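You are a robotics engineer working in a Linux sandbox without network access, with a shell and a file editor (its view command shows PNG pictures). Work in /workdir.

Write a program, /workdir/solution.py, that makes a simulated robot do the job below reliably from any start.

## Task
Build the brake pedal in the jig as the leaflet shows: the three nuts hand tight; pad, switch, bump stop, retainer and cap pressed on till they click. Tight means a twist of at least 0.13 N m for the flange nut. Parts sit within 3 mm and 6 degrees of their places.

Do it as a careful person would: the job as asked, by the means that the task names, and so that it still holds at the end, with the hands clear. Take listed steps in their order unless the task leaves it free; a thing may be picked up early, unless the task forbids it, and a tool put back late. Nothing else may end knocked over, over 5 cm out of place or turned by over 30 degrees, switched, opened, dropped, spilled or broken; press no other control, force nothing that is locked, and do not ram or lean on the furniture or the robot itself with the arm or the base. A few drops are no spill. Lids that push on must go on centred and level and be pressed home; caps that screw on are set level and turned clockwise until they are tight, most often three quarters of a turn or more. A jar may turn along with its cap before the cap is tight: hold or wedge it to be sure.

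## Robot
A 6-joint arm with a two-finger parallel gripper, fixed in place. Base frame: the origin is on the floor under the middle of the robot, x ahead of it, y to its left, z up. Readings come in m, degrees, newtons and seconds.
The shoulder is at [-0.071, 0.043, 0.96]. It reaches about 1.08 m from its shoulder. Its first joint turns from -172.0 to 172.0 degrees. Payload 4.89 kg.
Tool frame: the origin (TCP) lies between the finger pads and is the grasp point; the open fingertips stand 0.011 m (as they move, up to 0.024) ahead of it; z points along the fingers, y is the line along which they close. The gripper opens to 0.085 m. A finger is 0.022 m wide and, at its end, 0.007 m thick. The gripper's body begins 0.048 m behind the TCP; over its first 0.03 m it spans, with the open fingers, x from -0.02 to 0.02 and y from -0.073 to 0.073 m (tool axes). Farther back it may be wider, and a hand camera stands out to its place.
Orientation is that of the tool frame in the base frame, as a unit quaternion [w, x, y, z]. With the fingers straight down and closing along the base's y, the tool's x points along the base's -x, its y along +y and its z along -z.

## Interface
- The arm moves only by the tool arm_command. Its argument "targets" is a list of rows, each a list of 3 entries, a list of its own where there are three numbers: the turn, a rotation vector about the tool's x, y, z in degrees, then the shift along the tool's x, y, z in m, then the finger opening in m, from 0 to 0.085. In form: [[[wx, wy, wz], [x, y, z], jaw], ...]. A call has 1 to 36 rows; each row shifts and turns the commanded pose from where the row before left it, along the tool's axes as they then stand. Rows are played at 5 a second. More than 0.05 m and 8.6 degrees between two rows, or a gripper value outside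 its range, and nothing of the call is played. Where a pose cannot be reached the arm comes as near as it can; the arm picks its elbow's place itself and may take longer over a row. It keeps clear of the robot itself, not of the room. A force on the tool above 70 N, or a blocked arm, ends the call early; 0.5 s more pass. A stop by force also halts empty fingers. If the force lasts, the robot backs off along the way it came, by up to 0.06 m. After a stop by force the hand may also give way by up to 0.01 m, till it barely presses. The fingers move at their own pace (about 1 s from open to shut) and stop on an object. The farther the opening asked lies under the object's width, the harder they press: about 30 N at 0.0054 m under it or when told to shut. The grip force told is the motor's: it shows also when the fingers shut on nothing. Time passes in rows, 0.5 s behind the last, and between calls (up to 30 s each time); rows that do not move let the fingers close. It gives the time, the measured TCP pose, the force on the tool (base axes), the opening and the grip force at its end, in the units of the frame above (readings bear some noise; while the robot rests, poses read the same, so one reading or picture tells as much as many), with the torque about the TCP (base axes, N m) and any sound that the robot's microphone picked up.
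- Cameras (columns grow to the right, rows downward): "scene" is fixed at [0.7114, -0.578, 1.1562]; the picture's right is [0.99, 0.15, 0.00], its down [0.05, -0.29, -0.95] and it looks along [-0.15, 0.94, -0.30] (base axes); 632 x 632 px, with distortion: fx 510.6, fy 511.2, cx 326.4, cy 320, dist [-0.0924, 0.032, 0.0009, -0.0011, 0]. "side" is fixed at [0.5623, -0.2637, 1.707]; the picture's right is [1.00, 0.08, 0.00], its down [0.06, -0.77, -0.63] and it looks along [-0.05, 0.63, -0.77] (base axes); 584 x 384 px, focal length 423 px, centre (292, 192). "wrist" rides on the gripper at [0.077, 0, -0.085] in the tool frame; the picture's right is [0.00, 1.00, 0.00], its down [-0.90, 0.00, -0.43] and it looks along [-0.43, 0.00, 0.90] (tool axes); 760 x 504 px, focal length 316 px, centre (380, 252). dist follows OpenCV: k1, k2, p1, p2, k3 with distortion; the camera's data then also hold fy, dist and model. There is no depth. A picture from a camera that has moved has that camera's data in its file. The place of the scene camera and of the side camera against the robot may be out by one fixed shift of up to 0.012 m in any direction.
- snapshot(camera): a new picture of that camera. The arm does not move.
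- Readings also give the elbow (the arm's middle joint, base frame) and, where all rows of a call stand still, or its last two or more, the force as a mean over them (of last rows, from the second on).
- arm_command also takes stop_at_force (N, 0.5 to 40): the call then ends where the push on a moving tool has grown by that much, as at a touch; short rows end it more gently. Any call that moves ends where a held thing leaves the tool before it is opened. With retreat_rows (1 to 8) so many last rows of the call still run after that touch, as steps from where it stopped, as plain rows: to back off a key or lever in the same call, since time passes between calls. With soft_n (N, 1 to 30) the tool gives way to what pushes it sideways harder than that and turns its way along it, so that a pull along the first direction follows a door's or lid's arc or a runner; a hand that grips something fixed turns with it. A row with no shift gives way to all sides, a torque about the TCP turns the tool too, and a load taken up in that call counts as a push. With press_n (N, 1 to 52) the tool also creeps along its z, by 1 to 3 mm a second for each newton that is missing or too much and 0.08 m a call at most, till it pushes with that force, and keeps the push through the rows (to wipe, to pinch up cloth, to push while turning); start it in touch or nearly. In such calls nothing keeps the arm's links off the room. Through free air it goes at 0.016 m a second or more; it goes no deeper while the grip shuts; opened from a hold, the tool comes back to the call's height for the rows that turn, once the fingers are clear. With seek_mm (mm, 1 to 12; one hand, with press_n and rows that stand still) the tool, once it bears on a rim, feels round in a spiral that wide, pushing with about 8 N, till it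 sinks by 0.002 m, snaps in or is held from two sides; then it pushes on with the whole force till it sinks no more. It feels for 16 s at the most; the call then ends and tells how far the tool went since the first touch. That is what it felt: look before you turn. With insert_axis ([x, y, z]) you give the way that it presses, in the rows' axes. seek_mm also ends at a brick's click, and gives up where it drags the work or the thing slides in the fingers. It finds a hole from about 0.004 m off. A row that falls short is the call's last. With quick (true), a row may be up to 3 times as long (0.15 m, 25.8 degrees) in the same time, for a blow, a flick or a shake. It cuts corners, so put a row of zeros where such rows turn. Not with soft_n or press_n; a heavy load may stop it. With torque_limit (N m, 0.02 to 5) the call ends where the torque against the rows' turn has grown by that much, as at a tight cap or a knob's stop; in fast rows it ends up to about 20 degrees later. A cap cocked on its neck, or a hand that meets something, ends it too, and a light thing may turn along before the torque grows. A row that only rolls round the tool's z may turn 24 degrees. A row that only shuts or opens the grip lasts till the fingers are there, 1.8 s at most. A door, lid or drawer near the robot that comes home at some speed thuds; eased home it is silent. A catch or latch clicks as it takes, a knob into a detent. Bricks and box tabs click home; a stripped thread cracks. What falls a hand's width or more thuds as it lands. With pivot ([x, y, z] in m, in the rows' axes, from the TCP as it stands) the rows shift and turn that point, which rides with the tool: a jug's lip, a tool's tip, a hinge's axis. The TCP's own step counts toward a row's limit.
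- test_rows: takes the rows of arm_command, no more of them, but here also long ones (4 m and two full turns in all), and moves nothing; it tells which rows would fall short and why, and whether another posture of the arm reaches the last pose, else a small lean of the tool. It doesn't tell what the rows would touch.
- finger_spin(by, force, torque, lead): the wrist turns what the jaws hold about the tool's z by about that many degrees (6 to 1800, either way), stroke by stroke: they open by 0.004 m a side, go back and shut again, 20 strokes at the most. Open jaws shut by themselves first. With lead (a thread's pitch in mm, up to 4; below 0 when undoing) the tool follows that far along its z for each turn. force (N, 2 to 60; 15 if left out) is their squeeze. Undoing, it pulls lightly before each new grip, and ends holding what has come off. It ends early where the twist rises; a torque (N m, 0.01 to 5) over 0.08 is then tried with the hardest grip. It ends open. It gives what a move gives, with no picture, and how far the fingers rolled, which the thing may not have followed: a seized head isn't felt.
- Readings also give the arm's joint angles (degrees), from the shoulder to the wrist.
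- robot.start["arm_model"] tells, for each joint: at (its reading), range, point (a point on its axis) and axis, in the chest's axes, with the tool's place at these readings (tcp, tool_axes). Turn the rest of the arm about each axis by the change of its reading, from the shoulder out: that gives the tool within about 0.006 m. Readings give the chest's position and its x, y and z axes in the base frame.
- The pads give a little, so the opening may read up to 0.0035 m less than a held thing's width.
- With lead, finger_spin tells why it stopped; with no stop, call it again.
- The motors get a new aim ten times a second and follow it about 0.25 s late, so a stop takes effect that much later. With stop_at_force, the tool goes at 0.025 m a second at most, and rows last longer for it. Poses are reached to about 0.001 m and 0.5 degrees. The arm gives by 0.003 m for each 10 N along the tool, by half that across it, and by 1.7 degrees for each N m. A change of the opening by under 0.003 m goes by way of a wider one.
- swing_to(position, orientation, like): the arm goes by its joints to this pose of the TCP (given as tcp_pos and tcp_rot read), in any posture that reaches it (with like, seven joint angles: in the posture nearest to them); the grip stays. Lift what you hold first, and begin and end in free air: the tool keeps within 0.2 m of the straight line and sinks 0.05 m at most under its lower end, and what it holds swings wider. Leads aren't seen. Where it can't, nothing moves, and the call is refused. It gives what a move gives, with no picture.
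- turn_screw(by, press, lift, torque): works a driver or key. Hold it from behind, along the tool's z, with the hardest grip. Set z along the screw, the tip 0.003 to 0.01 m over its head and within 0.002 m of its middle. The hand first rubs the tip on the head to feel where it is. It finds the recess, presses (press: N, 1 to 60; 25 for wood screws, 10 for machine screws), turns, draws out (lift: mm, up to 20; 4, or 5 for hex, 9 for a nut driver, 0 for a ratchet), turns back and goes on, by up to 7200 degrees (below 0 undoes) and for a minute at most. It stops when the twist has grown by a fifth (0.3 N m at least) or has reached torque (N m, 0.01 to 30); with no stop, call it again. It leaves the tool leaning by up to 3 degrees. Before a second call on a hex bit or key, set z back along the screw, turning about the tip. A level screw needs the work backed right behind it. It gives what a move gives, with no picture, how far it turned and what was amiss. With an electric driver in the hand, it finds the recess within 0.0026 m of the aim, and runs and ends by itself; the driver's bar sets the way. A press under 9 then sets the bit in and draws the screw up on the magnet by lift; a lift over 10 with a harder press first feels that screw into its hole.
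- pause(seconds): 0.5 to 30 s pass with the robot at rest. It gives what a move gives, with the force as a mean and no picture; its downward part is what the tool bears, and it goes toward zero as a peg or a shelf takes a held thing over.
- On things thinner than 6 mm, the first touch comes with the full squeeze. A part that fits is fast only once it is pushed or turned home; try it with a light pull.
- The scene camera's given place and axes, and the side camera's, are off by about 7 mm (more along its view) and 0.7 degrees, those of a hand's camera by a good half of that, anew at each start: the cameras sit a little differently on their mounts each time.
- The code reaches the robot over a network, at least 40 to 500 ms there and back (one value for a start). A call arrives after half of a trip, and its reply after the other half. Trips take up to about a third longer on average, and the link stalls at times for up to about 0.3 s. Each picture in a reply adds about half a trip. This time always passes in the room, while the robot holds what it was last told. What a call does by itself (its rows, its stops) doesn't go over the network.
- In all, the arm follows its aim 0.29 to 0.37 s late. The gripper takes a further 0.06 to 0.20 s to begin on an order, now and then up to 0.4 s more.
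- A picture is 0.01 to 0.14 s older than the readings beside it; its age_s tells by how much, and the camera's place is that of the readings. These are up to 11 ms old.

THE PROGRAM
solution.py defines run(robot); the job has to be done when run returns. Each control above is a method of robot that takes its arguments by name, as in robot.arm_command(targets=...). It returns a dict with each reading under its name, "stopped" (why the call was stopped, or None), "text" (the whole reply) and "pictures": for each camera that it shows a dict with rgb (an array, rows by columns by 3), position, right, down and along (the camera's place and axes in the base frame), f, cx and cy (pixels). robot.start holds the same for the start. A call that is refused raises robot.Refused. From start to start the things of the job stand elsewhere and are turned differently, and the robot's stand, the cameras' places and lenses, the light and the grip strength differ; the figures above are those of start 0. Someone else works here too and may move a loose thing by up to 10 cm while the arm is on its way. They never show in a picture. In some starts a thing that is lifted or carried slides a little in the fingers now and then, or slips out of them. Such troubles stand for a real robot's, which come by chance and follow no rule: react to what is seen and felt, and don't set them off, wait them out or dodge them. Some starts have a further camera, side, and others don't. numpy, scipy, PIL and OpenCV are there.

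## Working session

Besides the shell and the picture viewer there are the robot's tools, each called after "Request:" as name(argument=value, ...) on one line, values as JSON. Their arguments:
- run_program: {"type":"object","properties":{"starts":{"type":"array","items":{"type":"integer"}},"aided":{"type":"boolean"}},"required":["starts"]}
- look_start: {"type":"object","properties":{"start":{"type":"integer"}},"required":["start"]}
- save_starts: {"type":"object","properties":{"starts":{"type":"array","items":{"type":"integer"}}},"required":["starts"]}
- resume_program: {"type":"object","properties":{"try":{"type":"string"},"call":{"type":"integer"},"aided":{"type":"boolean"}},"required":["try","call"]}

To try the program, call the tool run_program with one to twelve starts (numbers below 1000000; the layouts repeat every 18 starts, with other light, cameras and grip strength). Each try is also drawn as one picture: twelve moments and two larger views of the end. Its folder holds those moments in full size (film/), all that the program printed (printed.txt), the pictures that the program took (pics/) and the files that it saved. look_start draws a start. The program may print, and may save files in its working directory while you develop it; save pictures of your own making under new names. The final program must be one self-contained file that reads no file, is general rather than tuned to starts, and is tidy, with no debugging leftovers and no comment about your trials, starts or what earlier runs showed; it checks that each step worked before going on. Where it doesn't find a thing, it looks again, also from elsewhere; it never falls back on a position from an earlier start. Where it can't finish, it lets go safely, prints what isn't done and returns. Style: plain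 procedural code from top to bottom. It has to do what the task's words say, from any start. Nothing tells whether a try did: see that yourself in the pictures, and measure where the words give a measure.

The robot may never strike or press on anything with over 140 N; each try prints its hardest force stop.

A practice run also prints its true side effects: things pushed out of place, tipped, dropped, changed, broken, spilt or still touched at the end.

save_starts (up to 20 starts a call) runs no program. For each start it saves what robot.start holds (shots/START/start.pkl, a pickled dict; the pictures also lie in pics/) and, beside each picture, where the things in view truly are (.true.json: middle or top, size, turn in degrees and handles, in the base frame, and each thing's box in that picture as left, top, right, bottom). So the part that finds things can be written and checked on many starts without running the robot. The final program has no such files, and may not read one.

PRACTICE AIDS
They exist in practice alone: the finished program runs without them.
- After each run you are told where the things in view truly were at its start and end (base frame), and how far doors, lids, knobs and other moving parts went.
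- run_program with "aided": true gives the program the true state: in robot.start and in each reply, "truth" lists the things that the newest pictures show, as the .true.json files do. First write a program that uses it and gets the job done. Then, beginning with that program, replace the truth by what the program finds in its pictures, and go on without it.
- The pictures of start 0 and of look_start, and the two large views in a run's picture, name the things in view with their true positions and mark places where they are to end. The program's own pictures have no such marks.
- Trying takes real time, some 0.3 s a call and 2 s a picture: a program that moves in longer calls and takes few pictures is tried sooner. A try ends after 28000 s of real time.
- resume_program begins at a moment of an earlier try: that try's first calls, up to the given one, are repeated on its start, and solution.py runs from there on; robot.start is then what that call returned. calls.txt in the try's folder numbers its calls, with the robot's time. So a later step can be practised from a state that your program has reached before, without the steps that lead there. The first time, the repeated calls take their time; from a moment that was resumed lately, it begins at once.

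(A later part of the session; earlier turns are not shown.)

```bash
cd /workdir/dev; cat p00_head.py p01_geom.py p02_models.py p03_vision.py
```

```text
"""Builds the brake pedal in its jig, step by step as the leaflet shows.

Everything is found with the hand camera, by fitting the edges of solid models to its pictures.
Lengths are in mm and angles in degrees; a pose is a 4 x 4 matrix in the robot's base frame.
"""
import re
from itertools import product
from types import SimpleNamespace

import cv2
import numpy as np
from scipy import ndimage, optimize
from scipy.spatial.transform import Rotation


# ---------------------------------------------------------------- poses

def pose(x=0.0, y=0.0, z=0.0, yaw=0.0):
    c, s = np.cos(np.radians(yaw)), np.sin(np.radians(yaw))
    return np.array([[c, -s, 0, x], [s, c, 0, y], [0, 0, 1, z], [0, 0, 0, 1.0]])


def twist(six):
    """The pose made of a shift (first three numbers) and a rotation vector (last three)."""
    result = np.eye(4)
    result[:3, :3] = cv2.Rodrigues(np.radians(np.array(six[3:], float)))[0]
    result[:3, 3] = six[:3]
    return result


def untwist(frame):
    return np.r_[frame[:3, 3], Rotation.from_matrix(frame[:3, :3]).as_rotvec(degrees=True)]


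def inv(frame):
    return np.linalg.inv(frame)


def apply(frame, points):
    return np.asarray(points, float) @ frame[:3, :3].T + frame[:3, 3]


def yaw_of(frame):
    return np.degrees(np.arctan2(frame[1, 0], frame[0, 0]))


def tilt_of(frame):
    return np.degrees(np.arccos(np.clip(frame[2, 2], -1, 1)))


def wrap(angle, period=360.0):
    return (angle + period / 2) % period - period / 2


def gap(a, b):
    """The level distance between two poses."""
    return np.hypot(*(a[:2, 3] - b[:2, 3]))


def turn_between(a, b):
    return np.linalg.norm(untwist(inv(a) @ b)[3:])


ALONG_Y = twist([0, 0, 0, -90, 0, 0])     # lays a solid's axis along y
UPRIGHT = twist([0, 0, 0, 90, 0, 0])      # stands an outline up in the x-z plane


# ---------------------------------------------------------------- solids and their edges

GRAIN = 0.2      # cell size of the rasters that tell a solid's inside
SPACING = 1.5    # distance between the points that stand for an edge


def circle(x, y, radius, count=None):
    count = count or int(np.clip(4 * radius, 16, 56))
    angles = (np.arange(count) + 0.5) * 2 * np.pi / count
    return np.c_[x + radius * np.cos(angles), y + radius * np.sin(angles)]


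def rectangle(x0, x1, y0, y1, rounding=0.0):
    if not rounding:
        return np.array([(x0, y0), (x1, y0), (x1, y1), (x0, y1)], float)
    centres = [(x1 - rounding, y1 - rounding), (x0 + rounding, y1 - rounding),
               (x0 + rounding, y0 + rounding), (x1 - rounding, y0 + rounding)]
    angles = np.radians(np.arange(0, 91, 22.5))
    return np.vstack([np.c_[np.cos(angles + k * np.pi / 2), np.sin(angles + k * np.pi / 2)] * rounding + centre
                      for k, centre in enumerate(centres)])


def line_points(a, b, spacing=SPACING):
    """Rows of (point, direction) along a straight edge."""
    a, b = np.asarray(a, float), np.asarray(b, float)
    length = np.linalg.norm(b - a)
    count = max(1, int(length / spacing + 0.37))
    shares = (np.arange(count)[:, None] + 0.5) / count
    return np.hstack([a + shares * (b - a), np.tile((b - a) / length, (count, 1))])


def loop_points(loop, z, spacing=SPACING):
    return np.vstack([line_points([*a, z], [*b, z], spacing) for a, b in zip(loop, np.roll(loop, -1, 0))])


def raster(loops):
    """The inside of an outline with holes, a little shrunk so that no edge hides itself."""
    corner = loops[0].min(0) - 1
    width, height = ((loops[0].max(0) + 1 - corner) / GRAIN).astype(int) + 1
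    cells = np.zeros((height, width), np.uint8)
    cv2.fillPoly(cells, [np.round((loop - corner) / GRAIN * 16).astype(np.int32) for loop in loops], 1, shift=4)
    return corner, cv2.erode(cells, np.ones((3, 3), np.uint8)).astype(bool)


def make_solid(at, profile, edges, loops, low, high):
    return SimpleNamespace(at=at, profile=profile, edges=np.vstack(edges), outline=loops[0], cells=raster(loops),
                           low=low, high=high, centre=apply(at, (low + high) / 2), size=np.linalg.norm(high - low) / 2)


def slab(outline, z0, z1, holes=(), at=np.eye(4), spacing=SPACING):
    """An outline with round holes (x, y, radius), drawn up from z0 to z1."""
    outline = np.asarray(outline, float)
    loops = [outline] + [circle(*hole) for hole in holes]
    edges = [loop_points(loop, z, spacing) for loop in loops for z in (z0, z1)]
    before, after = outline - np.roll(outline, 1, 0), np.roll(outline, -1, 0) - outline
    straight = (before * after).sum(1) / np.linalg.norm(before, axis=1) / np.linalg.norm(after, axis=1)
    edges += [line_points([*p, z0], [*p, z1], spacing) for p in outline[straight < 0.8]]
    return make_solid(at, None, edges, loops, np.r_[outline.min(0), z0], np.r_[outline.max(0), z1])


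def box(x0, x1, y0, y1, z0, z1, **options):
    return slab(rectangle(x0, x1, y0, y1), z0, z1, **options)


def turned(profile, at=np.eye(4)):
    """A solid of revolution about z, from its closed profile of (radius, z) corners."""
    profile = np.asarray(profile, float)
    edges = [loop_points(circle(0, 0, radius), z, 9) for radius, z in profile if radius > 0]
    outer, (z0, z1) = profile[:, 0].max(), (profile[:, 1].min(), profile[:, 1].max())
    solid_axis = np.c_[np.where(profile[:, 0] > 0, profile[:, 0], -1), profile[:, 1]]
    return make_solid(at, profile, edges, [solid_axis], np.array([-outer, -outer, z0]), np.array([outer, outer, z1]))


def tube(inner, outer, z0, z1, at=np.eye(4)):
    return turned([(inner, z0), (outer, z0), (outer, z1), (inner, z1)], at)


def pin(radius, z0, z1, tip_radius, tip_length, at=np.eye(4)):
    return turned([(0, z0), (radius, z0), (radius, z1 - tip_length), (tip_radius, z1), (0, z1)], at)


def thimble(radius, height, top_radius, taper, bore, depth):
    return turned([(bore, 0), (radius, 0), (radius, height - taper), (top_radius, height), (0, height), (0, depth),
                   (bore, depth)])


def wire(a, b, radius):
    """A straight length of round wire, of which only the outline shows."""
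    at, length = pose(*a), np.linalg.norm(np.subtract(b, a))
    at[:3, :3] = Rotation.align_vectors([np.subtract(b, a)], [[0, 0, 1]])[0].as_matrix()
    return SimpleNamespace(**{**vars(tube(0, radius, 0, length, at)), "edges": line_points([0, 0, 0], [0, 0, length])})


def coil(radius, thickness, z0, z1, first, last):
    """A helix of wire from one angle to another: its end turns, and a plain wall between them."""
    def point(angle):
        return apply(pose(yaw=angle), [1.01 * radius, 0, z0 + (z1 - z0) * (angle - first) / (last - first)])

    wall = tube(radius - 0.4 * thickness, radius + 0.45 * thickness, z0 + thickness, z1 - thickness)
    wall.edges = np.vstack([loop_points(circle(0, 0, radius), z, 9) for z in (z0 + 1.5 * thickness, z1 - 1.5 * thickness)])
    angles = np.r_[first + np.arange(0, 360, 30), last - np.arange(30, 361, 30)]
    return [wall] + [wire(point(angle), point(angle + 30), thickness / 2) for angle in angles]


def outline_points(solid, eye):
    """The lines along which a solid of revolution turns away from the eye (in the solid's frame)."""
    lines = []
    distance, bearing = np.hypot(eye[0], eye[1]), np.arctan2(eye[1], eye[0])
    for (r0, z0), (r1, z1) in zip(solid.profile, np.roll(solid.profile, -1, 0)):
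        if z1 - z0 < 1 or min(r0, r1) <= 0:
            continue
        cosine = (r0 + (r1 - r0) * (eye[2] - z0) / (z1 - z0)) / max(distance, 1e-6)
        if abs(cosine) < 0.95:
            for angle in (bearing + np.arccos(cosine), bearing - np.arccos(cosine)):
                c, s = np.cos(angle), np.sin(angle)
                lines.append(line_points([r0 * c, r0 * s, z0], [r1 * c, r1 * s, z1]))
    return lines


def edge_points(solids, eye):
    """All edge points of a model and their directions, as seen from the eye (in the model's frame)."""
    points, directions = [], []
    for solid in solids:
        rows = [solid.edges]
        if solid.profile is not None:
            rows += outline_points(solid, apply(inv(solid.at), eye))
        rows = np.vstack(rows)
        points.append(apply(solid.at, rows[:, :3]))
        directions.append(rows[:, 3:] @ solid.at[:3, :3].T)
    return np.vstack(points), np.vstack(directions)


def hidden(points, eye, things):
    """Which points lie behind any of the things, each a pair of (solids, pose)."""
    result = np.zeros(len(points), bool)
    steps = (np.arange(20) + 0.5) / 20
    if not len(points):
        return result
    middle = points.mean(0)
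    size, sight = np.linalg.norm(points - middle, axis=1).max(), eye - middle
    for solids, frame in things:
        for solid in solids:
            centre = apply(frame, solid.centre) - middle
            if np.linalg.norm(centre - np.clip(centre @ sight / (sight @ sight), 0, 1) * sight) > size + solid.size:
                continue
            back = inv(frame @ solid.at)
            start = apply(back, points)
            ray = apply(back, eye) - start + 1e-9
            a, b = (solid.low + 0.15 - start) / ray, (solid.high - 0.15 - start) / ray
            enter, leave = np.maximum(np.minimum(a, b).max(1), 0), np.minimum(np.maximum(a, b).min(1), 1)
            k = np.flatnonzero((enter < leave) & ~result)
            if not len(k):
                continue
            shares = enter[k, None] + (leave - enter)[k, None] * steps
            inner = start[k, None] + ray[k, None] * shares[..., None]
            if solid.profile is not None:
                inner = np.dstack([np.hypot(inner[..., 0], inner[..., 1]), inner[..., 2]])
            corner, cells = solid.cells
            index = np.clip(np.round((inner[..., :2] - corner) / GRAIN), 0, np.array(cells.shape[::-1]) - 1).astype(int)
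            result[k] = cells[index[..., 1], index[..., 0]].any(1)
    return result


# ---------------------------------------------------------------- the jig and the parts
# Each model stands on z = 0 and is turned as in the finished pedal, whose x runs along the arm.

PIVOT, LEFT_STUD, RIGHT_STUD = (0, 0), (-40, 39), (88, 39)
PEG, BLADE, ARM_PIN = (37, -23.1), (83.1, -37), (50, 0)
JIG_PINS = [(-37, -35), (27, 41.1)]
RAIL_TOP = 22

JIG = ([box(-68.4, 298.7, -69.1, 83.5, 0, 12, spacing=4), box(213.7, 279, -58, -31.2, 12, 31.8, spacing=2.5)]
       + [box(x - 13.3, x + 13.3, -46.5, 60.4, 12, 21.6, spacing=3) for x in (-36.9, 27.2, 87.2)]
       + [pin(4, RAIL_TOP, 33, 2.6, 4, pose(*at)) for at in JIG_PINS]
       + [pin(7.9, 12, 61.8, 5, 6.5, pose(137, y)) for y in (-21.9, 20.2)]
       + [tube(2.5, 5, 11.5, 12.2, pose(x, y)) for x in (-60, 291) for y in (-59, 74)])

HOUSING = ([slab(rectangle(-55, 105, -52.8, 61.3, 8), 0, 6, [(*at, 4.35) for at in JIG_PINS], spacing=2.5),
            slab([(-54.6, 0), (104.8, 0), (104.8, 59.6), (55.4, 59.6), (55.4, 29), (44.3, 29), (44.3, 59.6),
                  (-54.6, 59.6)], -68, -61.3, at=UPRIGHT, spacing=2.5),
            turned([(0, 6), (5.9, 6), (5.9, 59.7), (4.8, 61), (4.8, 90.1), (4.05, 90.9), (0, 90.9)]),
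            pin(3.8, 6, 21, 2, 2.5, pose(*PEG)),
            slab([(-3, 6), (3, 6), (3, 14.5), (1.3, 19), (-1.3, 19), (-3, 14.5)], -6, 6, at=pose(*BLADE) @ UPRIGHT)]
           + [turned([(0, 6), (4.8, 6), (4.8, 60.7), (4.8, 81.3), (4.05, 82), (0, 82)], pose(*at))
              for at in (LEFT_STUD, RIGHT_STUD)]
           + [tube(3.2, 6.6, 61, 68.3, pose(x, 0, 33.2) @ ALONG_Y) for x in (-37.3, 87)]
           + [slab([(37.5, 6), (61.3, 6), (61.3, 39.8)], -1.4, 1.4, at=pose(x, 0, 0, 90) @ UPRIGHT, spacing=3)
              for x in (-15.6, 70.7)])

ARM_OUTLINE = [(12, -10), (60, -11.7), (120, -10.3), (150, -11.4), (180, -18.7), (210, -29.1), (256, -38.7),
               (256, -24.4), (210, -10.7), (180, 1), (150, 9.4), (120, 11.6), (60, 11.8), (12, 10.3)]
ARM = [tube(9.35, 14.9, 0, 25.7), slab(ARM_OUTLINE, 8.8, 17, spacing=3), pin(4, 17, 36.8, 2.4, 2.6, pose(*ARM_PIN)),
       slab([(-44, 0), (-40, 0), (-40, 42), (-41.3, 46), (-42.7, 46), (-44, 42)], 216.3, 277.2,
            at=pose(yaw=90) @ UPRIGHT, spacing=2.5),
       box(233, 256, -40, -34, 8.8, 15)]

ROD = [tube(4.45, 9.8, 0, 9.8), pin(3.95, 9, 100, 3.4, 0.6, pose(z=4.9) @ ALONG_Y),
       slab(circle(0, 0, 5.7, 6), 24.3, 30.3, at=pose(z=4.9) @ ALONG_Y)]

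SPRING = (coil(10.7, 2.1, 1.2, 12.6, 90, 1485) + [wire((0, 10.7, 1.2), (59, 10.7, 1.2), 1.05)]
          + [wire(*apply(pose(yaw=45), [(10.7, 0, 12.6), (10.7, 61, 12.6)]), 1.05)])

COVER = [slab(rectangle(-54.9, 105, -18.9, 59, 8), 0, 5.6, [(*at, 5.5) for at in (PIVOT, LEFT_STUD, RIGHT_STUD)],
              spacing=2.5),
         box(1.3, 46.4, 33.8, 44.7, 5.6, 20.5)]

PAD = [slab([(-33.8, -7.6), (33.8, -7.6), (33.8, 8.4), (24.3, 8.4), (24.3, 0), (-24.3, 0), (-24.3, 8.4), (-33.8, 8.4)],
            0, 46.5),
       box(-33.8, 33.8, -7.6, 8.4, 46.5, 48.7)]
RIB_PITCH = 9.6

SWITCH = [box(-10, 10, -13, 13, 0, 29.6), box(-6.4, 6.4, -23, -13, 11, 24.3),
          pin(3.4, 13, 22.9, 2.8, 0.7, pose(z=18.8) @ ALONG_Y)]

LOWER_BUSH = [turned([(6.2, 0), (13, 0), (13, 4), (9, 4), (9, 13.5), (7.8, 16), (6.2, 16)])]
UPPER_BUSH = [turned([(6.2, 0), (7.8, 0), (9, 2.5), (9, 12), (13, 12), (13, 16), (6.2, 16)])]
WASHER = [tube(6.5, 12.9, 0, 2)]
SPACER = [tube(5.4, 8.4, 0, 55)]
SLEEVE = [tube(6.3, 8.95, 0, 15)]
BUMP_STOP = [thimble(7.95, 27.8, 5.1, 3.2, 4.3, 16)]
RETAINER = [thimble(8.95, 12.9, 7.6, 1.4, 4.4, 10.5)]
CAP = [thimble(7.95, 13, 5.05, 3.1, 5.2, 9.5)]
NUT = [tube(5.2, 10.9, 0, 1.5), slab(circle(0, 0, 9.65, 6), 1.5, 11.7, [(0, 0, 5.3)])]

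BARS, RACK_FLOOR, BAR_TOP = (-29, 29), 4, 12
RACK = [box(-49.7, 49.7, -21.7, 21.7, 0, 3.2, spacing=2.5)] + [box(x - 4, x + 4, -22, 22, 3.2, 11.5) for x in BARS]
LEAFLET = [box(-210, 210, 0, 297, -3, 0, at=twist([0, 0, 5, 60, 0, 0]), spacing=5)]


# ---------------------------------------------------------------- the hand

CAMERA = pose(77, 0, -85) @ twist([0, 0, 0, 0, -25.48, 0]) @ pose(yaw=90)    # in the tool's frame
DOWN = twist([0, 0, 0, 0, 180, 0])                                           # fingers down, closing along y


def tip_reach(jaw):
    """How far the fingertips stand ahead of the TCP: they swing on links."""
    return np.sqrt(57.5 ** 2 - (jaw / 2 - 5.7) ** 2) - 33.3


def hand_blocks(jaw):
    """The hand as blocks (x0, x1, y0, y1, z0, z1) in the tool's frame; the first two are the finger pads."""
    half, tip = jaw / 2, tip_reach(jaw)
    knuckle = half + 25.5
    finger = [(-11, 11, half, half + 7, tip - 37.5, tip),
              (-7.5, 7.5, half + 7, half + 13.5, tip - 38, tip - 3),
              (-13.5, 13.5, half + 1, half + 15, tip - 50, tip - 37.5),
              (-13.5, 13.5, half + 15, knuckle + 6, tip - 58, tip - 43),
              (-19.5, 19.5, min(half, 6), half + 15, -75, tip - 56),
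              (-13.5, 13.5, half + 15, knuckle + 16, tip - 70, tip - 56),
              (-13.5, 13.5, half + 15, max(knuckle + 16, 66), -90, tip - 70)]
    fingers = [(x0, x1, *sorted((side * y0, side * y1)), z0, z1) for x0, x1, y0, y1, z0, z1 in finger for side in (1, -1)]
    body = [(-20, 20, -20, 20, -80, -48), (-38, 38, -42, 42, -150, -70), (-45, 45, -45, 45, -300, -150),
            (40, 102, -16, 16, -125, -74), (-62, -38, -20, 20, -120, -72)]
    return np.array(fingers + body, float)


# ---------------------------------------------------------------- pictures

def picture_pose(picture):
    frame = np.eye(4)
    frame[:3, :3] = Rotation.from_matrix(np.c_[picture["right"], picture["down"], picture["along"]]).as_matrix()
    frame[:3, 3] = np.array(picture["position"]) * 1000
    return frame


def bench_colour(rgb, smooth):
    """The colour of the light grey, smooth ground in the clear part of a picture."""
    colours = rgb[:270][smooth[:270]].astype(float)
    grey = colours[np.ptp(colours, axis=1) <= max(0.22, np.percentile(np.ptp(colours, axis=1) / (colours.max(1) + 1), 30))
                   * (colours.max(1) + 1)]
    return np.median(grey[grey.sum(1) >= 0.6 * np.percentile(grey.sum(1), 75)], 0)


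def make_view(picture, tool, mount, jaw):
    """A picture of the hand camera, with what is needed to lay models over it."""
    image = cv2.GaussianBlur(np.sqrt(picture["rgb"].astype(np.float32) * 255), (0, 0), 0.6)
    dx, dy = (cv2.Sobel(image, cv2.CV_32F, *order) / 8 for order in ((1, 0), (0, 1)))
    strength = np.sqrt((dx * dx + dy * dy).mean(2))
    grain = max(1.0, 1.5 * float(np.percentile(strength, 35)))
    # Edge directions as doubled angles, so that clutter cancels out; all clear edges count alike.
    field = np.dstack([(dx * dx - dy * dy).mean(2), (2 * dx * dy).mean(2)])
    field /= (strength ** 2 + (3 * grain) ** 2)[..., None]
    return SimpleNamespace(rgb=picture["rgb"], image=image, strength=strength, grain=grain, field=field, tool=tool,
                           camera=tool @ mount, jaw=jaw, f=picture["f"], centre=np.array([picture["cx"], picture["cy"]]),
                           bench=bench_colour(picture["rgb"], strength < 2 * grain))


def project(view, points):
    local = apply(inv(view.camera), points)
    return local[..., :2] / np.maximum(local[..., 2:], 1) * view.f + view.centre


def ground(view, pixels, z):
    """Where the rays through these pixels meet the level z."""
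    pixels = np.asarray(pixels, float)
    rays = np.concatenate([(pixels - view.centre) / view.f, np.ones_like(pixels[..., :1])], -1) @ view.camera[:3, :3].T
    return view.camera[:3, 3] + rays * (z - view.camera[2, 3]) / np.minimum(rays[..., 2:], -1e-3)


def in_sight(view, points):
    """Which points lie inside the picture and are not behind the hand."""
    pixels = project(view, points)
    inside = ((pixels > 3) & (pixels < np.array(view.rgb.shape[1::-1]) - 4)).all(1)
    start, eye = apply(inv(view.tool), points).T[:, None], (inv(view.tool) @ view.camera)[:3, 3, None, None]
    blocks = hand_blocks(view.jaw)[:-2].T[..., None]
    margins = np.where(np.arange(blocks.shape[1]) < 2, 0.5, 2.0)[:, None]
    a, b = (blocks[0::2] - margins - start) / (eye - start), (blocks[1::2] + margins - start) / (eye - start)
    return inside & (np.maximum(np.minimum(a, b).max(0), 0) >= np.minimum(np.maximum(a, b).min(0), 1)).all(0)


def sample(image, pixels):
    pixels = np.asarray(pixels, np.float32)
    return cv2.remap(image, pixels[..., 0], pixels[..., 1], cv2.INTER_LINEAR)


def silhouette(view, things):
    """The part of the picture that these things cover, each a pair of (solids, pose)."""
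    mask = np.zeros(view.rgb.shape[:2], np.uint8)
    for solids, frame in things:
        for solid in solids:
            points = apply(frame @ solid.at, solid.edges[:, :3])
            points = points[apply(inv(view.camera), points)[:, 2] > 10]
            if len(points):
                cv2.fillConvexPoly(mask, cv2.convexHull(np.round(project(view, points)).astype(np.int32)), 1)
    return mask


def seen_edges(view, solids, frame, others=()):
    """The model's edge points that this view shows: in space, in the picture, and their normals there."""
    eye = view.camera[:3, 3]
    points, directions = edge_points(solids, apply(inv(frame), eye))
    points, directions = apply(frame, points), directions @ frame[:3, :3].T
    rays = (points - eye) / np.linalg.norm(points - eye, axis=1, keepdims=True)
    keep = (np.abs((rays * directions).sum(1)) < 0.97) & in_sight(view, points)
    keep[keep] = ~hidden(points[keep], eye, [(solids, frame), *others])
    points, directions = points[keep], directions[keep]
    pixels = project(view, points)
    normals = (project(view, points + 0.1 * directions) - pixels)[:, ::-1] * [1, -1]
    return points, pixels, normals / np.linalg.norm(normals, axis=1, keepdims=True)


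def edges_across(view, pixels, normals, width):
    """The picture's edges along each normal: how far off they are, and a weight for each."""
    steps = np.arange(-width - 1, width + 1.01, 0.5)
    line = pixels[:, None] + normals[:, None] * steps[:, None]
    beside = (normals[:, ::-1] * [1, -1])[:, None]
    profile = sum(sample(view.image, line + k * beside) for k in (-1, 0, 1)) / 3
    slope = np.sqrt(((profile[:, 2:] - profile[:, :-2]) ** 2).mean(2))
    slope = ndimage.convolve1d(slope, [0.25, 0.5, 0.25], axis=1)
    left, middle, right = slope[:, :-2], slope[:, 1:-1], slope[:, 2:]
    offsets = steps[2:-2] + np.clip(0.25 * (left - right) / np.minimum(left - 2 * middle + right, -1e-6), -0.5, 0.5)
    weights = np.clip((middle - 1.5 * view.grain) / (7 * view.grain), 0, 1) * (1 + middle / 60)
    return offsets, np.where((middle >= left) & (middle > right), weights, 0)


def edge_motion(view, points, normals, about):
    """How far each edge point moves along its normal in the picture for each of the six moves of a frame."""
    local = apply(inv(view.camera), points)
    pull = np.c_[normals, -(normals * local[:, :2]).sum(1) / local[:, 2]] * view.f / local[:, 2:]
    pull = pull @ view.camera[:3, :3].T @ about[:3, :3]
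    return np.hstack([pull, np.radians(np.cross(apply(inv(about), points), pull))])


def best_step(motion, offsets, weights, stiffness, drawn_to, blur):
    """The change of the unknowns that brings the model's edges onto those of the picture."""
    step = np.zeros(motion.shape[1])
    for _ in range(6):
        match = weights * np.exp(-0.5 * ((offsets - (motion @ step)[:, None]) / blur) ** 2)
        match /= match.sum(1, keepdims=True) + 0.3
        normal = motion.T @ (motion * match.sum(1)[:, None]) + np.diag(stiffness)
        step = np.linalg.solve(normal, motion.T @ (match * offsets).sum(1) + stiffness * drawn_to)
    return step


def agreement(views, solids, frame, others=()):
    """How well the model's edges lie on edges of the pictures (0 to 1), and how many of them show."""
    scores = [np.zeros(0)]
    for view in views:
        _, pixels, normals = seen_edges(view, solids, frame, others)
        if len(pixels):
            offsets, weights = edges_across(view, pixels, normals, 2)
            field = sample(view.field, pixels[None])[0]
            aligned = field[:, 0] * (normals[:, 0] ** 2 - normals[:, 1] ** 2) + 2 * field[:, 1] * normals.prod(1)
            aligned = np.clip(aligned / (np.linalg.norm(field, axis=1) + 1e-3), 0, 1)
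            scores.append((np.minimum(2 * weights, 1) * np.exp(-0.5 * (offsets / 0.9) ** 2)).max(1) * aligned)
    scores = np.concatenate(scores)
    return float(scores.sum() / max(len(scores), 25)), len(scores)


def fit(views, solids, frame, spread, others=(), about=None, blurs=(2.5, 1.5, 1.0, 0.7)):
    """Moves a model onto the pictures' edges. spread tells how far it may be off in each move of `about`."""
    about = pose(*frame[:3, 3]) if about is None else about
    stiffness = 4 / np.maximum(np.array(spread, float), 1e-3) ** 2
    moved = np.zeros(6)
    result = frame
    for blur in blurs:
        rows = []
        for view in views:
            points, pixels, normals = seen_edges(view, solids, result, others)
            if len(points):
                rows.append((edge_motion(view, points, normals, about @ twist(moved)),
                             *edges_across(view, pixels, normals, round(2 + 2.5 * blur))))
        if not rows:
            break
        step = best_step(*map(np.vstack, zip(*rows)), stiffness, -moved, blur)
        moved = untwist(twist(moved) @ twist(step))
        result = about @ twist(moved) @ inv(about) @ frame
    return result


def scan(view, solids, frame, radius, yaws=(0,), others=(), about=(0, 0, 0)):
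    """Slides the model level within the radius, at each of these turns about a point of it, to where it fits best."""
    centre = apply(frame, about)
    pixel = np.linalg.norm(centre - view.camera[:3, 3]) / view.f
    step = max(1.5 * pixel, radius / 20)
    field = cv2.GaussianBlur(view.field, (0, 0), 0.6 * step / pixel)
    shifts = np.mgrid[-20:21, -20:21].reshape(2, -1).T * step
    shifts = shifts[np.hypot(*shifts.T) <= radius]
    lens = np.array([[view.f, 0, 0], [0, view.f, 0], [*view.centre, 1]])
    slides = (shifts @ view.camera[:2, :3] @ lens).T.astype(np.float32)[..., None]
    best, best_score = frame, -1.0
    for yaw in yaws:
        trial = pose(*centre, yaw) @ pose(*-centre) @ frame
        points, pixels, normals = seen_edges(view, solids, trial, others)
        if len(points) < 10:
            continue
        thinned = slice(None, None, len(points) // 200 + 1)
        points, normals = points[thinned], normals[thinned]
        u, v, w = (apply(inv(view.camera), points) @ lens).T.astype(np.float32)[:, None] + slides
        found = cv2.remap(field, u / w, v / w, cv2.INTER_LINEAR)
        wanted = np.c_[normals[:, 0] ** 2 - normals[:, 1] ** 2, 2 * normals.prod(1)].astype(np.float32)
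        scores = found.reshape(len(shifts), -1) @ wanted.ravel() / (len(points) + 10)
        if scores.max() > best_score:
            best, best_score = pose(*shifts[scores.argmax()]) @ trial, float(scores.max())
    return best
```

```bash
cd /workdir/dev; cat p04_motion.py p05_find.py p06_parts.py p07_room.py
```

```text
# ---------------------------------------------------------------- moving the arm

SHOULDER = np.array([60.0, 0.0, 960.0])    # where the arm's first two axes meet
OPEN = 85.0


class Trouble(Exception):
    """A step did not go as it should."""


class Slipped(Trouble):
    """The carried part has left the fingers."""


def arm_posture(tool):
    """For a tool pose: the first joint's angle, the wrist's roll, the arm's stretch and the wrist's three joints."""
    centre = tool[:3, 3] - 242 * tool[:3, 2]
    x, y, _ = centre - SHOULDER
    swing = np.arctan2(y, x) - np.arcsin(134 / max(np.hypot(x, y), 135))
    side = np.array([-np.sin(swing), np.cos(swing), 0])
    link = np.cross(tool[:3, 2], side)
    link /= np.linalg.norm(link)
    joints = np.array([centre, centre - 100 * link, centre - 100 * link - 134 * side])
    roll = np.degrees(np.arctan2(link @ tool[:3, 1], -link @ tool[:3, 0]))
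    return np.degrees(swing), roll, np.linalg.norm(joints[2] - SHOULDER), joints


def reachable(tool):
    _, roll, stretch, _ = arm_posture(tool)
    return abs(roll) < 168 and 200 < stretch < 805


def outward(point):
    """The level direction from the arm's foot to a point."""
    return np.r_[point[:2] - SHOULDER[:2], 0] / np.hypot(*(point[:2] - SHOULDER[:2]))


def turned_about(point, turn):
    return pose(*point) @ twist([0, 0, 0, *turn]) @ pose(*-np.asarray(point))


def leaned_into_reach(tool, point):
    """The tool pose, leaned outward about the point as far as the arm needs."""
    for lean in range(0, 60, 3):
        leaned = turned_about(point, lean * np.cross(outward(point), [0, 0, 1])) @ tool
        if arm_posture(leaned)[2] < 795:
            break
    return leaned


def to_polar(tool):
    """A tool pose as radius, bearing, height, lean (two numbers) and a yaw that never crosses the wrist's stop."""
    x, y, _ = tool[:3, 3] - SHOULDER
    axis = np.cross((tool @ DOWN)[2, :3], [0, 0, 1])
    lean = axis / max(np.linalg.norm(axis), 1e-9) * tilt_of(tool @ DOWN)
    swing, roll, _, _ = arm_posture(tool)
    yaw = yaw_of(tool @ DOWN @ twist([0, 0, 0, *-lean]))
    return np.array([np.hypot(x, y), np.arctan2(y, x), tool[2, 3], *lean[:2], swing - roll + wrap(yaw - swing + roll)])


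def from_polar(polar):
    radius, bearing, z, lean_x, lean_y, yaw = polar
    x, y = SHOULDER[:2] + radius * np.array([np.cos(bearing), np.sin(bearing)])
    return pose(x, y, z, yaw) @ twist([0, 0, 0, lean_x, lean_y, 0]) @ DOWN


def path(start, goal, step=45.0):
    """Tool poses from start to goal, each one row from the last, setting off and arriving gently."""
    a, b = to_polar(start), to_polar(goal)
    change = b - a
    length = np.linalg.norm([change[0], change[1] * max(a[0], b[0]), change[2]])
    count = int(np.ceil(max(length / step, (np.hypot(*change[3:5]) + abs(change[5])) / min(8.0, step / 4), 1)))
    speeds = np.ones(count) if count < 3 else np.r_[0.3, 0.7, np.ones(count - 1), 0.7, 0.3]
    return [from_polar(a + change * share) for share in np.cumsum(speeds) / speeds.sum()]


def take_reading(rig, reply):
    w, x, y, z = reply["tcp_rot"]
    rig.tool = np.eye(4)
    rig.tool[:3, :3] = Rotation.from_quat([x, y, z, w]).as_matrix()
    rig.tool[:3, 3] = np.array(reply["tcp_pos"]) * 1000
    rig.width = reply["grip_width"] * 1000
    rig.force = np.array(reply["wrist_force"])
    rig.reply = reply
    rig.heard += re.findall("snap|pop|crack|thud", str(reply.get("heard")))
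    return reply


def check_hold(rig):
    """Raises Slipped if the fingers have lost their load."""
    if rig.reply["grip_force"] < 1:
        take_reading(rig, rig.robot.pause(seconds=1.5))
    if rig.reply["grip_force"] < 1 or rig.width < 0.6 * rig.grip.width:
        raise Slipped(f"the {rig.carried.name} slipped out of the fingers")


def play(rig, frames, **options):
    """Moves the tool through these poses; gives the reason if that was cut short."""
    steps = [untwist(inv(a) @ b) for a, b in zip([rig.tool, *frames], frames)]
    rows = [[step[3:].tolist(), (step[:3] / 1000).tolist(), rig.jaw / 1000] for step in steps]
    for first in range(0, len(rows), 36):
        stopped = take_reading(rig, rig.robot.arm_command(targets=rows[first:first + 36], **options))["stopped"]
        if rig.carried:
            check_hold(rig)
        if stopped:
            return stopped
    return None


def move(rig, *goals, step=45.0):
    """A free move through the goals. It is taken up again after the stop that tells of a lost load."""
    for _ in range(3):
        frames = []
        for goal in goals:
            frames += path(frames[-1] if frames else rig.tool, goal, step)
        stopped = play(rig, frames)
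        if "left the tool" not in str(stopped):
            break
    if stopped:
        raise Trouble(f"a free move was stopped: {stopped}")


def settle(rig, goal, within=0.5, point=(0, 0, 0)):
    """Works the tool onto the goal, and above all a point that rides with it, as closely as the arm allows."""
    for _ in range(6):
        off = apply(goal, point) - apply(rig.tool, point)
        if np.hypot(*rig.force[:2]) > 4:
            break
        if turn_between(rig.tool, goal) > 0.5:
            move(rig, goal)
        elif np.hypot(*off[:2]) > within or abs(off[2]) > max(within, 0.7):
            move(rig, pose(*off) @ rig.tool)
        else:
            break


def set_jaw(rig, opening):
    rig.jaw = float(np.clip(opening, 0, OPEN))
    play(rig, [rig.tool])


def look(rig):
    """A new view of the hand camera."""
    picture = rig.robot.snapshot(camera="wrist")["pictures"]["wrist"]
    return make_view(picture, pose(*rig.bias) @ picture_pose(picture) @ inv(CAMERA), rig.mount, rig.width)


def looking_at(point, yaw, distance, lean=(0, 0)):
    """The tool pose in which the camera has the point in the clear part of its picture."""
    tool = twist([*point, *lean, 0]) @ pose(yaw=yaw) @ DOWN @ pose(0.15 * distance - 77, 0, 85 - distance)
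    return leaned_into_reach(tool, np.asarray(point, float))


def make_rig(robot):
    """The record of the robot's state and of all that it knows about the bench."""
    rig = SimpleNamespace(robot=robot, mount=CAMERA, jaw=OPEN, parts=[], carried=None, held=None, heard=[],
                          surveys=0)
    take_reading(rig, robot.start)
    rig.bias = (rig.tool - picture_pose(robot.start["pictures"]["wrist"]) @ inv(CAMERA))[:3, 3]
    return rig


# ---------------------------------------------------------------- finding the jig

BENCH = 740.0    # about where the bench top is; the views of the jig tell it exactly
LEVEL = (20, 20, 0.01, 0.01, 0.01, 10)    # how a thing that stands on the bench may be off


def blobs(mask, smallest, largest=np.inf):
    """The pixels of each patch of a mask, largest patch first."""
    count, labels, stats, _ = cv2.connectedComponentsWithStats(mask.astype(np.uint8))
    order = [k for k in 1 + np.argsort(-stats[1:, 4]) if smallest <= stats[k, 4] <= largest]
    return [np.argwhere(labels == k)[:, ::-1] for k in order]


def jig_in(view):
    """The jig's pose in a view from high up, found by its blue posts, and how well it fits."""
    red, green, blue = np.moveaxis(view.rgb.astype(float), 2, 0)
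    patches = blobs(0.75 * blue > np.maximum(red, green) + 5, 25, 2500)
    places = [ground(view, pixels.mean(0), BENCH + 37) for pixels in patches]
    best, best_score = None, 0.0
    for x, y, _ in [place for place in places if np.hypot(*place[:2]) < 1050][:6]:
        frame = scan(view, JIG, pose(x - 137, y, BENCH), 36, range(0, 360, 5), about=(137, 0, 0))
        frame = fit([view], JIG, frame, (20, 20, 10, 0.01, 0.01, 10))
        score, count = agreement([view], JIG, frame)
        if count > 200 and score > best_score:
            best, best_score = frame, score
    return best, best_score


def find_jig(rig):
    """Looks round from high up till the jig shows, then from right above it."""
    first = np.degrees(to_polar(rig.tool)[1])
    for radius in (600, 480, 700):
        for bearing in sorted(np.clip(first + np.array([0, -35, 35, -70, 70, -105, 105]), -120, 140),
                              key=lambda angle: abs(angle - first)):
            move(rig, from_polar([radius, np.radians(bearing), 1200, 0, 0, bearing]))
            jig, score = jig_in(look(rig))
            if score > 0.25:
                move(rig, looking_at(apply(jig, [115, 60, 0]), yaw_of(jig) + 90, 520))
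                view = look(rig)
                jig, score = jig_in(view)
                if score > 0.35:
                    return jig, view
    raise Trouble("the jig was not found")


def calibrate(rig):
    """Views the jig from several sides and feels its height, to learn its pose and how the camera sits on the hand."""
    views, targets, start = [], [], rig.jig

    def solve(height, doubt):
        def misfit(unknowns):
            errors = [(unknowns - np.eye(10)[2] * (height - start[2, 3])) / [20, 20, doubt, 5, 5, 5, 5, 0.7, 0.7, 0.7]]
            rig.jig, rig.mount = start @ pose(*unknowns[:4]), CAMERA @ twist(unknowns[4:])
            for each, (model_points, found) in zip(views, targets):
                each.camera = each.tool @ rig.mount
                errors.append((project(each, apply(rig.jig, model_points)) - found).ravel())
            return np.concatenate(errors)
        misfit(optimize.least_squares(misfit, np.zeros(10)).x)

    stations = [(60, 90, 260, (0, 0)), (150, 0, 215, (0, -20)), (170, -90, 225, (22, 0)), (50, 180, 215, (0, 20)),
                (30, 90, 195, (0, 0))]
    for x, yaw, distance, lean in stations:
        move(rig, looking_at(apply(rig.jig, [x, 0, 15]), yaw_of(rig.jig) + yaw, distance, rig.jig[:2, :2] @ lean))
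        view = look(rig)
        seen = scan(view, JIG, rig.jig, 16, (-2, -1, 0, 1, 2))
        seen = fit([view], JIG, seen, (10, 10, 10, 2, 2, 2), blurs=(3.5, 2.5, 1.5, 1.0, 0.7, 0.7))
        if agreement([view], JIG, seen)[0] > 0.3:
            points, pixels, _ = seen_edges(view, JIG, seen)
            views.append(view)
            targets.append((apply(inv(seen), points[::8]), pixels[::8]))
            solve(start[2, 3], 20)
    if len(views) < 4:
        raise Trouble("the jig was not seen well enough")
    solve(feel_bench(rig), 0.01)
    return views


# ---------------------------------------------------------------- finding the parts

def kind(solids, count, size, colour, period=0, middle=(0, 0), tips=()):
    """size: the least and greatest length of its footprint; period: the turn that repeats it (0 if it is round);
    tips: the turns about its x and y by which it can come to lie otherwise than upright."""
    points = np.vstack([apply(solid.at, solid.edges[:, :3]) for solid in solids])
    height = points[:, 2].max()
    middle = np.array([*middle, height / 2])
    rests = []
    for tip in [(0, 0), *tips]:
        lying = twist([0, 0, 0, *tip, 0]) @ pose(*-middle)
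        lying = pose(z=-apply(lying, points)[:, 2].min()) @ lying
        rests.append((lying, 360 if 0 < tilt_of(lying) < 179 else period))
    return SimpleNamespace(solids=solids, count=count, size=size, colour=np.array(colour, float), period=period,
                           middle=middle, points=points, height=height, rests=rests,
                           span=np.linalg.norm((points - middle)[:, :2], axis=1).max())


SIDE, OVER, FRONT, BACK = (0, 90), (0, 180), (90, 0), (-90, 0)

# Colours are given against the bench's: the log of brightness, of red over green and of blue over green.
KINDS = {
    "housing": kind(HOUSING, 1, (130, 420), (-1.05, 0, 0.06), 360, (25, 8)),
    "cover": kind(COVER, 1, (130, 420), (-0.95, 0, 0.06), 360, (25, 20)),
    "arm": kind(ARM, 1, (70, 420), (-0.5, 0.03, -0.03), 360, (131, -18),
                tips=((-20, 4), (-90, 3), (89, -12), (-136, 20))),
    "rack": kind(RACK, 1, (40, 200), (0.15, 0, 0.02), 180),
    "rod": kind(ROD, 1, (60, 200), (-0.2, 0, 0.03), 360, (0, 45), tips=((-5, 90),)),
    "pad": kind(PAD, 1, (50, 200), (-1.4, 0, 0), 360, tips=(FRONT, BACK, SIDE, (0, -90), OVER)),
    "switch": kind(SWITCH, 1, (20, 100), (0, 0, 0.04), 360, tips=(SIDE, (0, -90), FRONT, (-62, 0), OVER)),
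    "spring": kind(SPRING, 1, (14, 120), (-0.15, 0, 0.03), 360, tips=((84, 32),)),
    "spacer": kind(SPACER, 2, (10, 110), (-0.45, 0.15, -0.36), tips=(SIDE,)),
    "bump stop": kind(BUMP_STOP, 1, (10, 90), (-0.8, 1.0, -0.07), tips=(SIDE, OVER)),
    "retainer": kind(RETAINER, 1, (10, 90), (-0.27, 0.17, -1.0), tips=(SIDE, OVER)),
    "sleeve": kind(SLEEVE, 1, (10, 90), (-0.8, -0.55, 0), tips=(SIDE,)),
    "cap": kind(CAP, 1, (10, 90), (-0.6, -0.78, -0.5), tips=(SIDE, OVER)),
    "lower bush": kind(LOWER_BUSH, 1, (14, 80), (0, 0, -0.05), tips=((0, 113), OVER)),
    "upper bush": kind(UPPER_BUSH, 1, (14, 80), (0.28, 0, 0), tips=((0, 67), OVER)),
    "nut": kind(NUT, 3, (12, 80), (-0.18, 0, 0.04), 60, tips=((0, 104), OVER)),
    "washer": kind(WASHER, 2, (14, 80), (0, 0, 0.03), tips=(SIDE,)),
}
CELL = 2.0    # of the map of the bench, which lies in the jig's frame
MAP_CELLS = np.meshgrid(np.arange(-500, 800, CELL), np.arange(-260, 340, CELL))


def tone(colours, bench):
    """Colours against the bench's, as in KINDS."""
    logs = np.log((colours + 4.0) / (bench + 4.0))
    return np.stack([logs.mean(-1), logs[..., 0] - logs[..., 1], logs[..., 2] - logs[..., 1]], -1)


def not_bench(view):
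    """The part of a picture that does not look like bare bench."""
    tones = tone(cv2.GaussianBlur(view.rgb, (0, 0), 1).astype(np.float32), view.bench.astype(np.float32))
    busy = (view.strength > 4 * view.grain) | (tones[..., 0] < -0.6) | (np.abs(tones[..., 1:]).max(2) > 0.16)
    busy = cv2.morphologyEx(busy.astype(np.uint8), cv2.MORPH_CLOSE, np.ones((7, 7), np.uint8))
    _, labels, stats, _ = cv2.connectedComponentsWithStats(1 - busy, connectivity=4)
    return (busy | (stats[:, 4] < 1200)[labels]).astype(np.uint8)


def poll(views, grid, masks, marks):
    """For each point of a grid: in how many views it shows outside their masks, and in how many of these it is marked."""
    seen, votes = np.zeros(grid.shape[:2]), np.zeros(grid.shape[:2])
    for view, mask, marked in zip(views, masks, marks):
        pixels = project(view, grid)
        rays = grid - view.camera[:3, 3]
        shows = np.hypot(rays[..., 0], rays[..., 1]) < -1.25 * rays[..., 2]
        shows &= sample(cv2.dilate(mask, np.ones((7, 7), np.uint8)), pixels) == 0
        shows[shows] = in_sight(view, grid[shows])
        seen += shows
        votes += shows * sample(marked, pixels)
    return seen, votes


def footprints(rig, views, known):
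    """Where something stands on the bench in most of the views: a list of point sets. Known things are left out."""
    x, y = MAP_CELLS
    grid = apply(rig.jig, np.dstack([x, y, np.full_like(x, 3)]))
    seen, votes = poll(views, grid, [silhouette(view, known) for view in views], map(not_bench, views))
    busy = (seen > 1) & (votes > 0.6 * seen)
    bench = np.zeros(x.shape, np.uint8)
    for cells in blobs(cv2.erode(((seen > 1) & (votes == 0)).astype(np.uint8), np.ones((3, 3), np.uint8)), 1500):
        if np.abs(x[0, cells[:, 0]] - 115).min() < 560:
            bench[cells[:, 1], cells[:, 0]] = 1
    if bench.any():
        cv2.fillConvexPoly(bench, cv2.convexHull(cv2.findNonZero(bench)), 1)
    standing = cv2.morphologyEx(bench * busy, cv2.MORPH_OPEN, np.ones((3, 3), np.uint8))
    return [grid[cells[:, 1], cells[:, 0]] for cells in blobs(standing, 14)]


def views_of(views, points, most=4):
    """Those views that show most of the points, and the steepest of these first."""
    def worth(view):
        ray = points.mean(0) - view.camera[:3, 3]
        return in_sight(view, points).mean() ** 3 * -ray[2] / (ray @ ray)
    worths = np.array([worth(view) for view in views])
    return [views[k] for k in np.argsort(-worths)[:most] if worths[k] > 0.15 * worths.max()]


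def colour_of(views, solids, frame):
    """The tone of the picture inside a model's outline."""
    tones = [np.zeros((0, 3))]
    for view in views:
        rows, columns = np.nonzero(cv2.erode(silhouette(view, [(solids, frame)]), np.ones((2, 2), np.uint8)))
        shows = in_sight(view, ground(view, np.c_[columns, rows], frame[2, 3] + 5))
        tones.append(tone(view.rgb[rows[shows], columns[shows]], view.bench))
    tones = np.vstack(tones)
    return np.median(tones, 0) if len(tones) else np.full(3, 9.0)


def colour_match(name, colour):
    wanted = KINDS[name].colour
    off = (colour - wanted) / (np.array([0.35, 0.1, 0.1]) + 0.4 * np.abs(wanted))
    return np.exp(-0.125 * off @ off)


def likeness(views, name, frame, others):
    """How well a part at this pose explains the views, by its edges and its colour (0 to 1)."""
    solids = KINDS[name].solids
    score, shown = agreement(views, solids, frame, others)
    share = shown / max(sum(len(seen_edges(view, solids, frame)[0]) for view in views), 1)
    return score * min(1, 1.6 * share) * colour_match(name, colour_of(views, solids, frame))


def middle_of(name, frame):
    return apply(frame, KINDS[name].middle)


def match(views, name, rest, centre, radius, others):
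    """The pose near the centre at which a part of this kind, lying so, fits the views best, and how well."""
    sort, (lying, period) = KINDS[name], rest
    turn = np.clip(250 / sort.span, 4, 15)
    best, best_score = None, -1.0
    for view in views[:2]:
        frame = scan(view, sort.solids, pose(*centre) @ lying, radius, np.arange(0, period or 1, turn), about=sort.middle)
        if period:
            frame = scan(view, sort.solids, frame, 3 + radius / 10, np.arange(-3, 4) * turn / 4, about=sort.middle)
        frame = fit(views, sort.solids, frame, LEVEL, others, about=pose(*middle_of(name, frame)))
        score = likeness(views, name, frame, others)
        if score > best_score:
            best, best_score = frame, score
        if not 0.2 < score < 0.55:
            break
    return best, best_score


def named(rig, name):
    return next(part for part in rig.parts if part.name == name)


def things(rig, but=None):
    """All that is known to stand on the bench or in the jig, as pairs of (solids, pose)."""
    known = [(KINDS[part.name].solids, part.frame) for part in rig.parts if part is not but and part.frame is not None]
    return [(JIG, rig.jig), (LEAFLET, rig.leaflet), *known]


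def identify(rig, views, parts):
    """Gives those of the parts a pose that the views show standing on the bench."""
    known = things(rig)
    offers = []
    for points in footprints(rig, views, known):
        (x, y), radius = cv2.minEnclosingCircle(points[:, :2].astype(np.float32))
        points = points[::len(points) // 60 + 1] + [0, 0, 3]
        best = views_of(views, points)
        colour = np.median(np.vstack([tone(sample(view.rgb, project(view, points)[None])[0], view.bench)
                                      for view in best]), 0)
        for name in {part.name for part in parts}:
            smallest, largest = KINDS[name].size
            if len(best) > 1 and smallest <= 2 * radius <= largest and colour_match(name, colour) > 0.5:
                reach = {"rack": 45, "spring": radius, "arm": max(40, 160 - radius)}.get(name, max(10, 0.6 * radius))
                offers.append((*match(best, name, KINDS[name].rests[0], (x, y, rig.jig[2, 3]), reach, known), name))
    taken = []
    for frame, score, name in sorted(offers, key=lambda offer: (offer[2] != "rack", -offer[1])):
        waiting = [part for part in parts if part.name == name and part.frame is None]
        outline = cv2.convexHull(apply(frame, KINDS[name].points)[:, :2].astype(np.float32))
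        centre = middle_of(name, frame)[:2]
        free = all(cv2.pointPolygonTest(other, centre, False) < 0 and np.hypot(*centre - at) > 12 for other, at in taken)
        if score > 0.3 and waiting and free:
            waiting[0].frame = frame
            taken.append((outline if name not in ("arm", "spring") else outline[:1], centre))


# ---------------------------------------------------------------- room for the hand

MARGINS = (0.5, 1.5, 3, 5, 8)
MAP_SIZE = 900
CLEAR_HEIGHT = 128    # above the bench: higher than the finished pedal
BENCH_FRONT = -215    # in the jig's frame, as is the back of the bench with its boxes
BACK_OF_BENCH = [box(-600, 900, 345, 700, 0, 160, spacing=200), box(-600, 900, 470, 700, 0, 900, spacing=200)]
LEAFLET_ROOM = [box(-212, 212, y, 175, 0, min(1.74 * y + 16, 266), spacing=200) for y in range(-3, 150, 6)]


def hand_points(jaw):
    """Points all over the hand, in the tool's frame."""
    points = []
    for k, block in enumerate(hand_blocks(jaw)):
        spacing = 3 if k < 4 else 6 if k < 15 else 9
        x, y, z = (np.linspace(low, high, int((high - low) / spacing) + 2) for low, high in block.reshape(3, 2))
        grid = np.stack(np.meshgrid(x, y, z[::-1][::2 if k < 15 else 3]), -1).reshape(-1, 3)
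        outside = (grid[:, 2] == z[-1]) | np.isin(grid[:, 0], x[[0, -1]]) | np.isin(grid[:, 1], y[[0, -1]])
        points.append(grid[outside] + [0, 0, 0 if k < 2 else 1])
    return np.vstack(points)


def height_map(standing, corner, floor):
    """How high the things stand, in cells of 1 mm from the corner on."""
    shapes = []
    for solids, frame in standing:
        for solid in solids:
            placed = frame @ solid.at
            points = apply(placed, solid.edges[:, :3])
            if placed[2, 2] < 0.999:
                shapes.append((points[:, 2].max(), cv2.convexHull(points[:, :2].astype(np.float32))[:, 0]))
            elif solid.profile is None:
                shapes.append((points[:, 2].max(), solid.outline @ placed[:2, :2].T + placed[:2, 3]))
            else:
                shapes += [(placed[2, 3] + z, circle(*placed[:2, 3], radius)) for radius, z in solid.profile]
    top = np.full((MAP_SIZE, MAP_SIZE), floor, np.float32)
    for z, outline in sorted(shapes, key=lambda shape: shape[0]):
        cv2.fillPoly(top, [np.round((outline - corner) * 16).astype(np.int32)], float(z), shift=4)
    return top


def surroundings(rig, centre, part, with_part=False):
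    """Height maps round the centre, one for each margin by which things other than the part are widened."""
    corner = centre[:2] - MAP_SIZE / 2
    standing = [thing for thing in things(rig, part) if thing[0] is not LEAFLET]
    top = height_map(standing + [(BACK_OF_BENCH, rig.jig), (LEAFLET_ROOM, rig.leaflet)], corner, rig.jig[2, 3])
    own = height_map([(KINDS[part.name].solids, part.frame)] if with_part else [], corner, 0)
    discs = [cv2.getStructuringElement(cv2.MORPH_ELLIPSE, (2 * int(margin) + 1,) * 2) for margin in MARGINS]
    return SimpleNamespace(corner=corner, tops=[np.maximum(cv2.dilate(top, disc), own) for disc in discs])


def clearance(room, tool, hand):
    """The widest margin with which the hand (as points) and the wrist can come straight down to this pose."""
    joints = arm_posture(tool)[3]
    wrist = [joints + offset for offset in np.c_[np.vstack([circle(0, 0, 60, 8), [(0, 0)]]), np.full(9, -65)]]
    points = np.vstack([apply(tool, hand), *wrist])
    columns, rows = np.clip(np.round(points[:, :2] - room.corner), 0, MAP_SIZE - 1).astype(int).T
    return max([0] + [margin for margin, top in zip(MARGINS, room.tops) if (points[:, 2] > top[rows, columns]).all()])


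def moving_points(rig):
    """The hand and what it carries, in the tool's frame."""
    points = hand_points(rig.width)[::5]
    return np.vstack([points, apply(rig.held, KINDS[rig.carried.name].points[::3])]) if rig.carried else points


def raised(rig, tool, points):
    """The tool pose, lifted till the points that ride with it are above all that stands on the bench."""
    return pose(z=max(0, rig.jig[2, 3] + CLEAR_HEIGHT - apply(tool, points)[:, 2].min())) @ tool


def travel(rig, goal):
    """Goes up, across and down to the goal, keeping within reach and away from the leaflet."""
    points = moving_points(rig)
    start, end = raised(rig, rig.tool, points), raised(rig, goal, points)

    def free(tool):
        x, y, z = apply(inv(rig.leaflet) @ tool, points).T
        return arm_posture(tool)[2] < 808 and not ((np.abs(x) < 230) & (z < 280) & (y > z / 1.74 - 20)).any()

    def drawn_in(tool):
        polar = to_polar(tool)
        return from_polar([min(polar[0], 600), *polar[1:]])

    if gap(rig.tool, goal) < 6 and turn_between(rig.tool, goal) < 6:
        stops = []
    elif all(free(tool) for tool in path(start, end)):
        stops = [start, end]
    else:
        stops = [start, drawn_in(start), drawn_in(end), end]
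    move(rig, *stops, goal, step=35.0 if rig.carried else 48.0)
```

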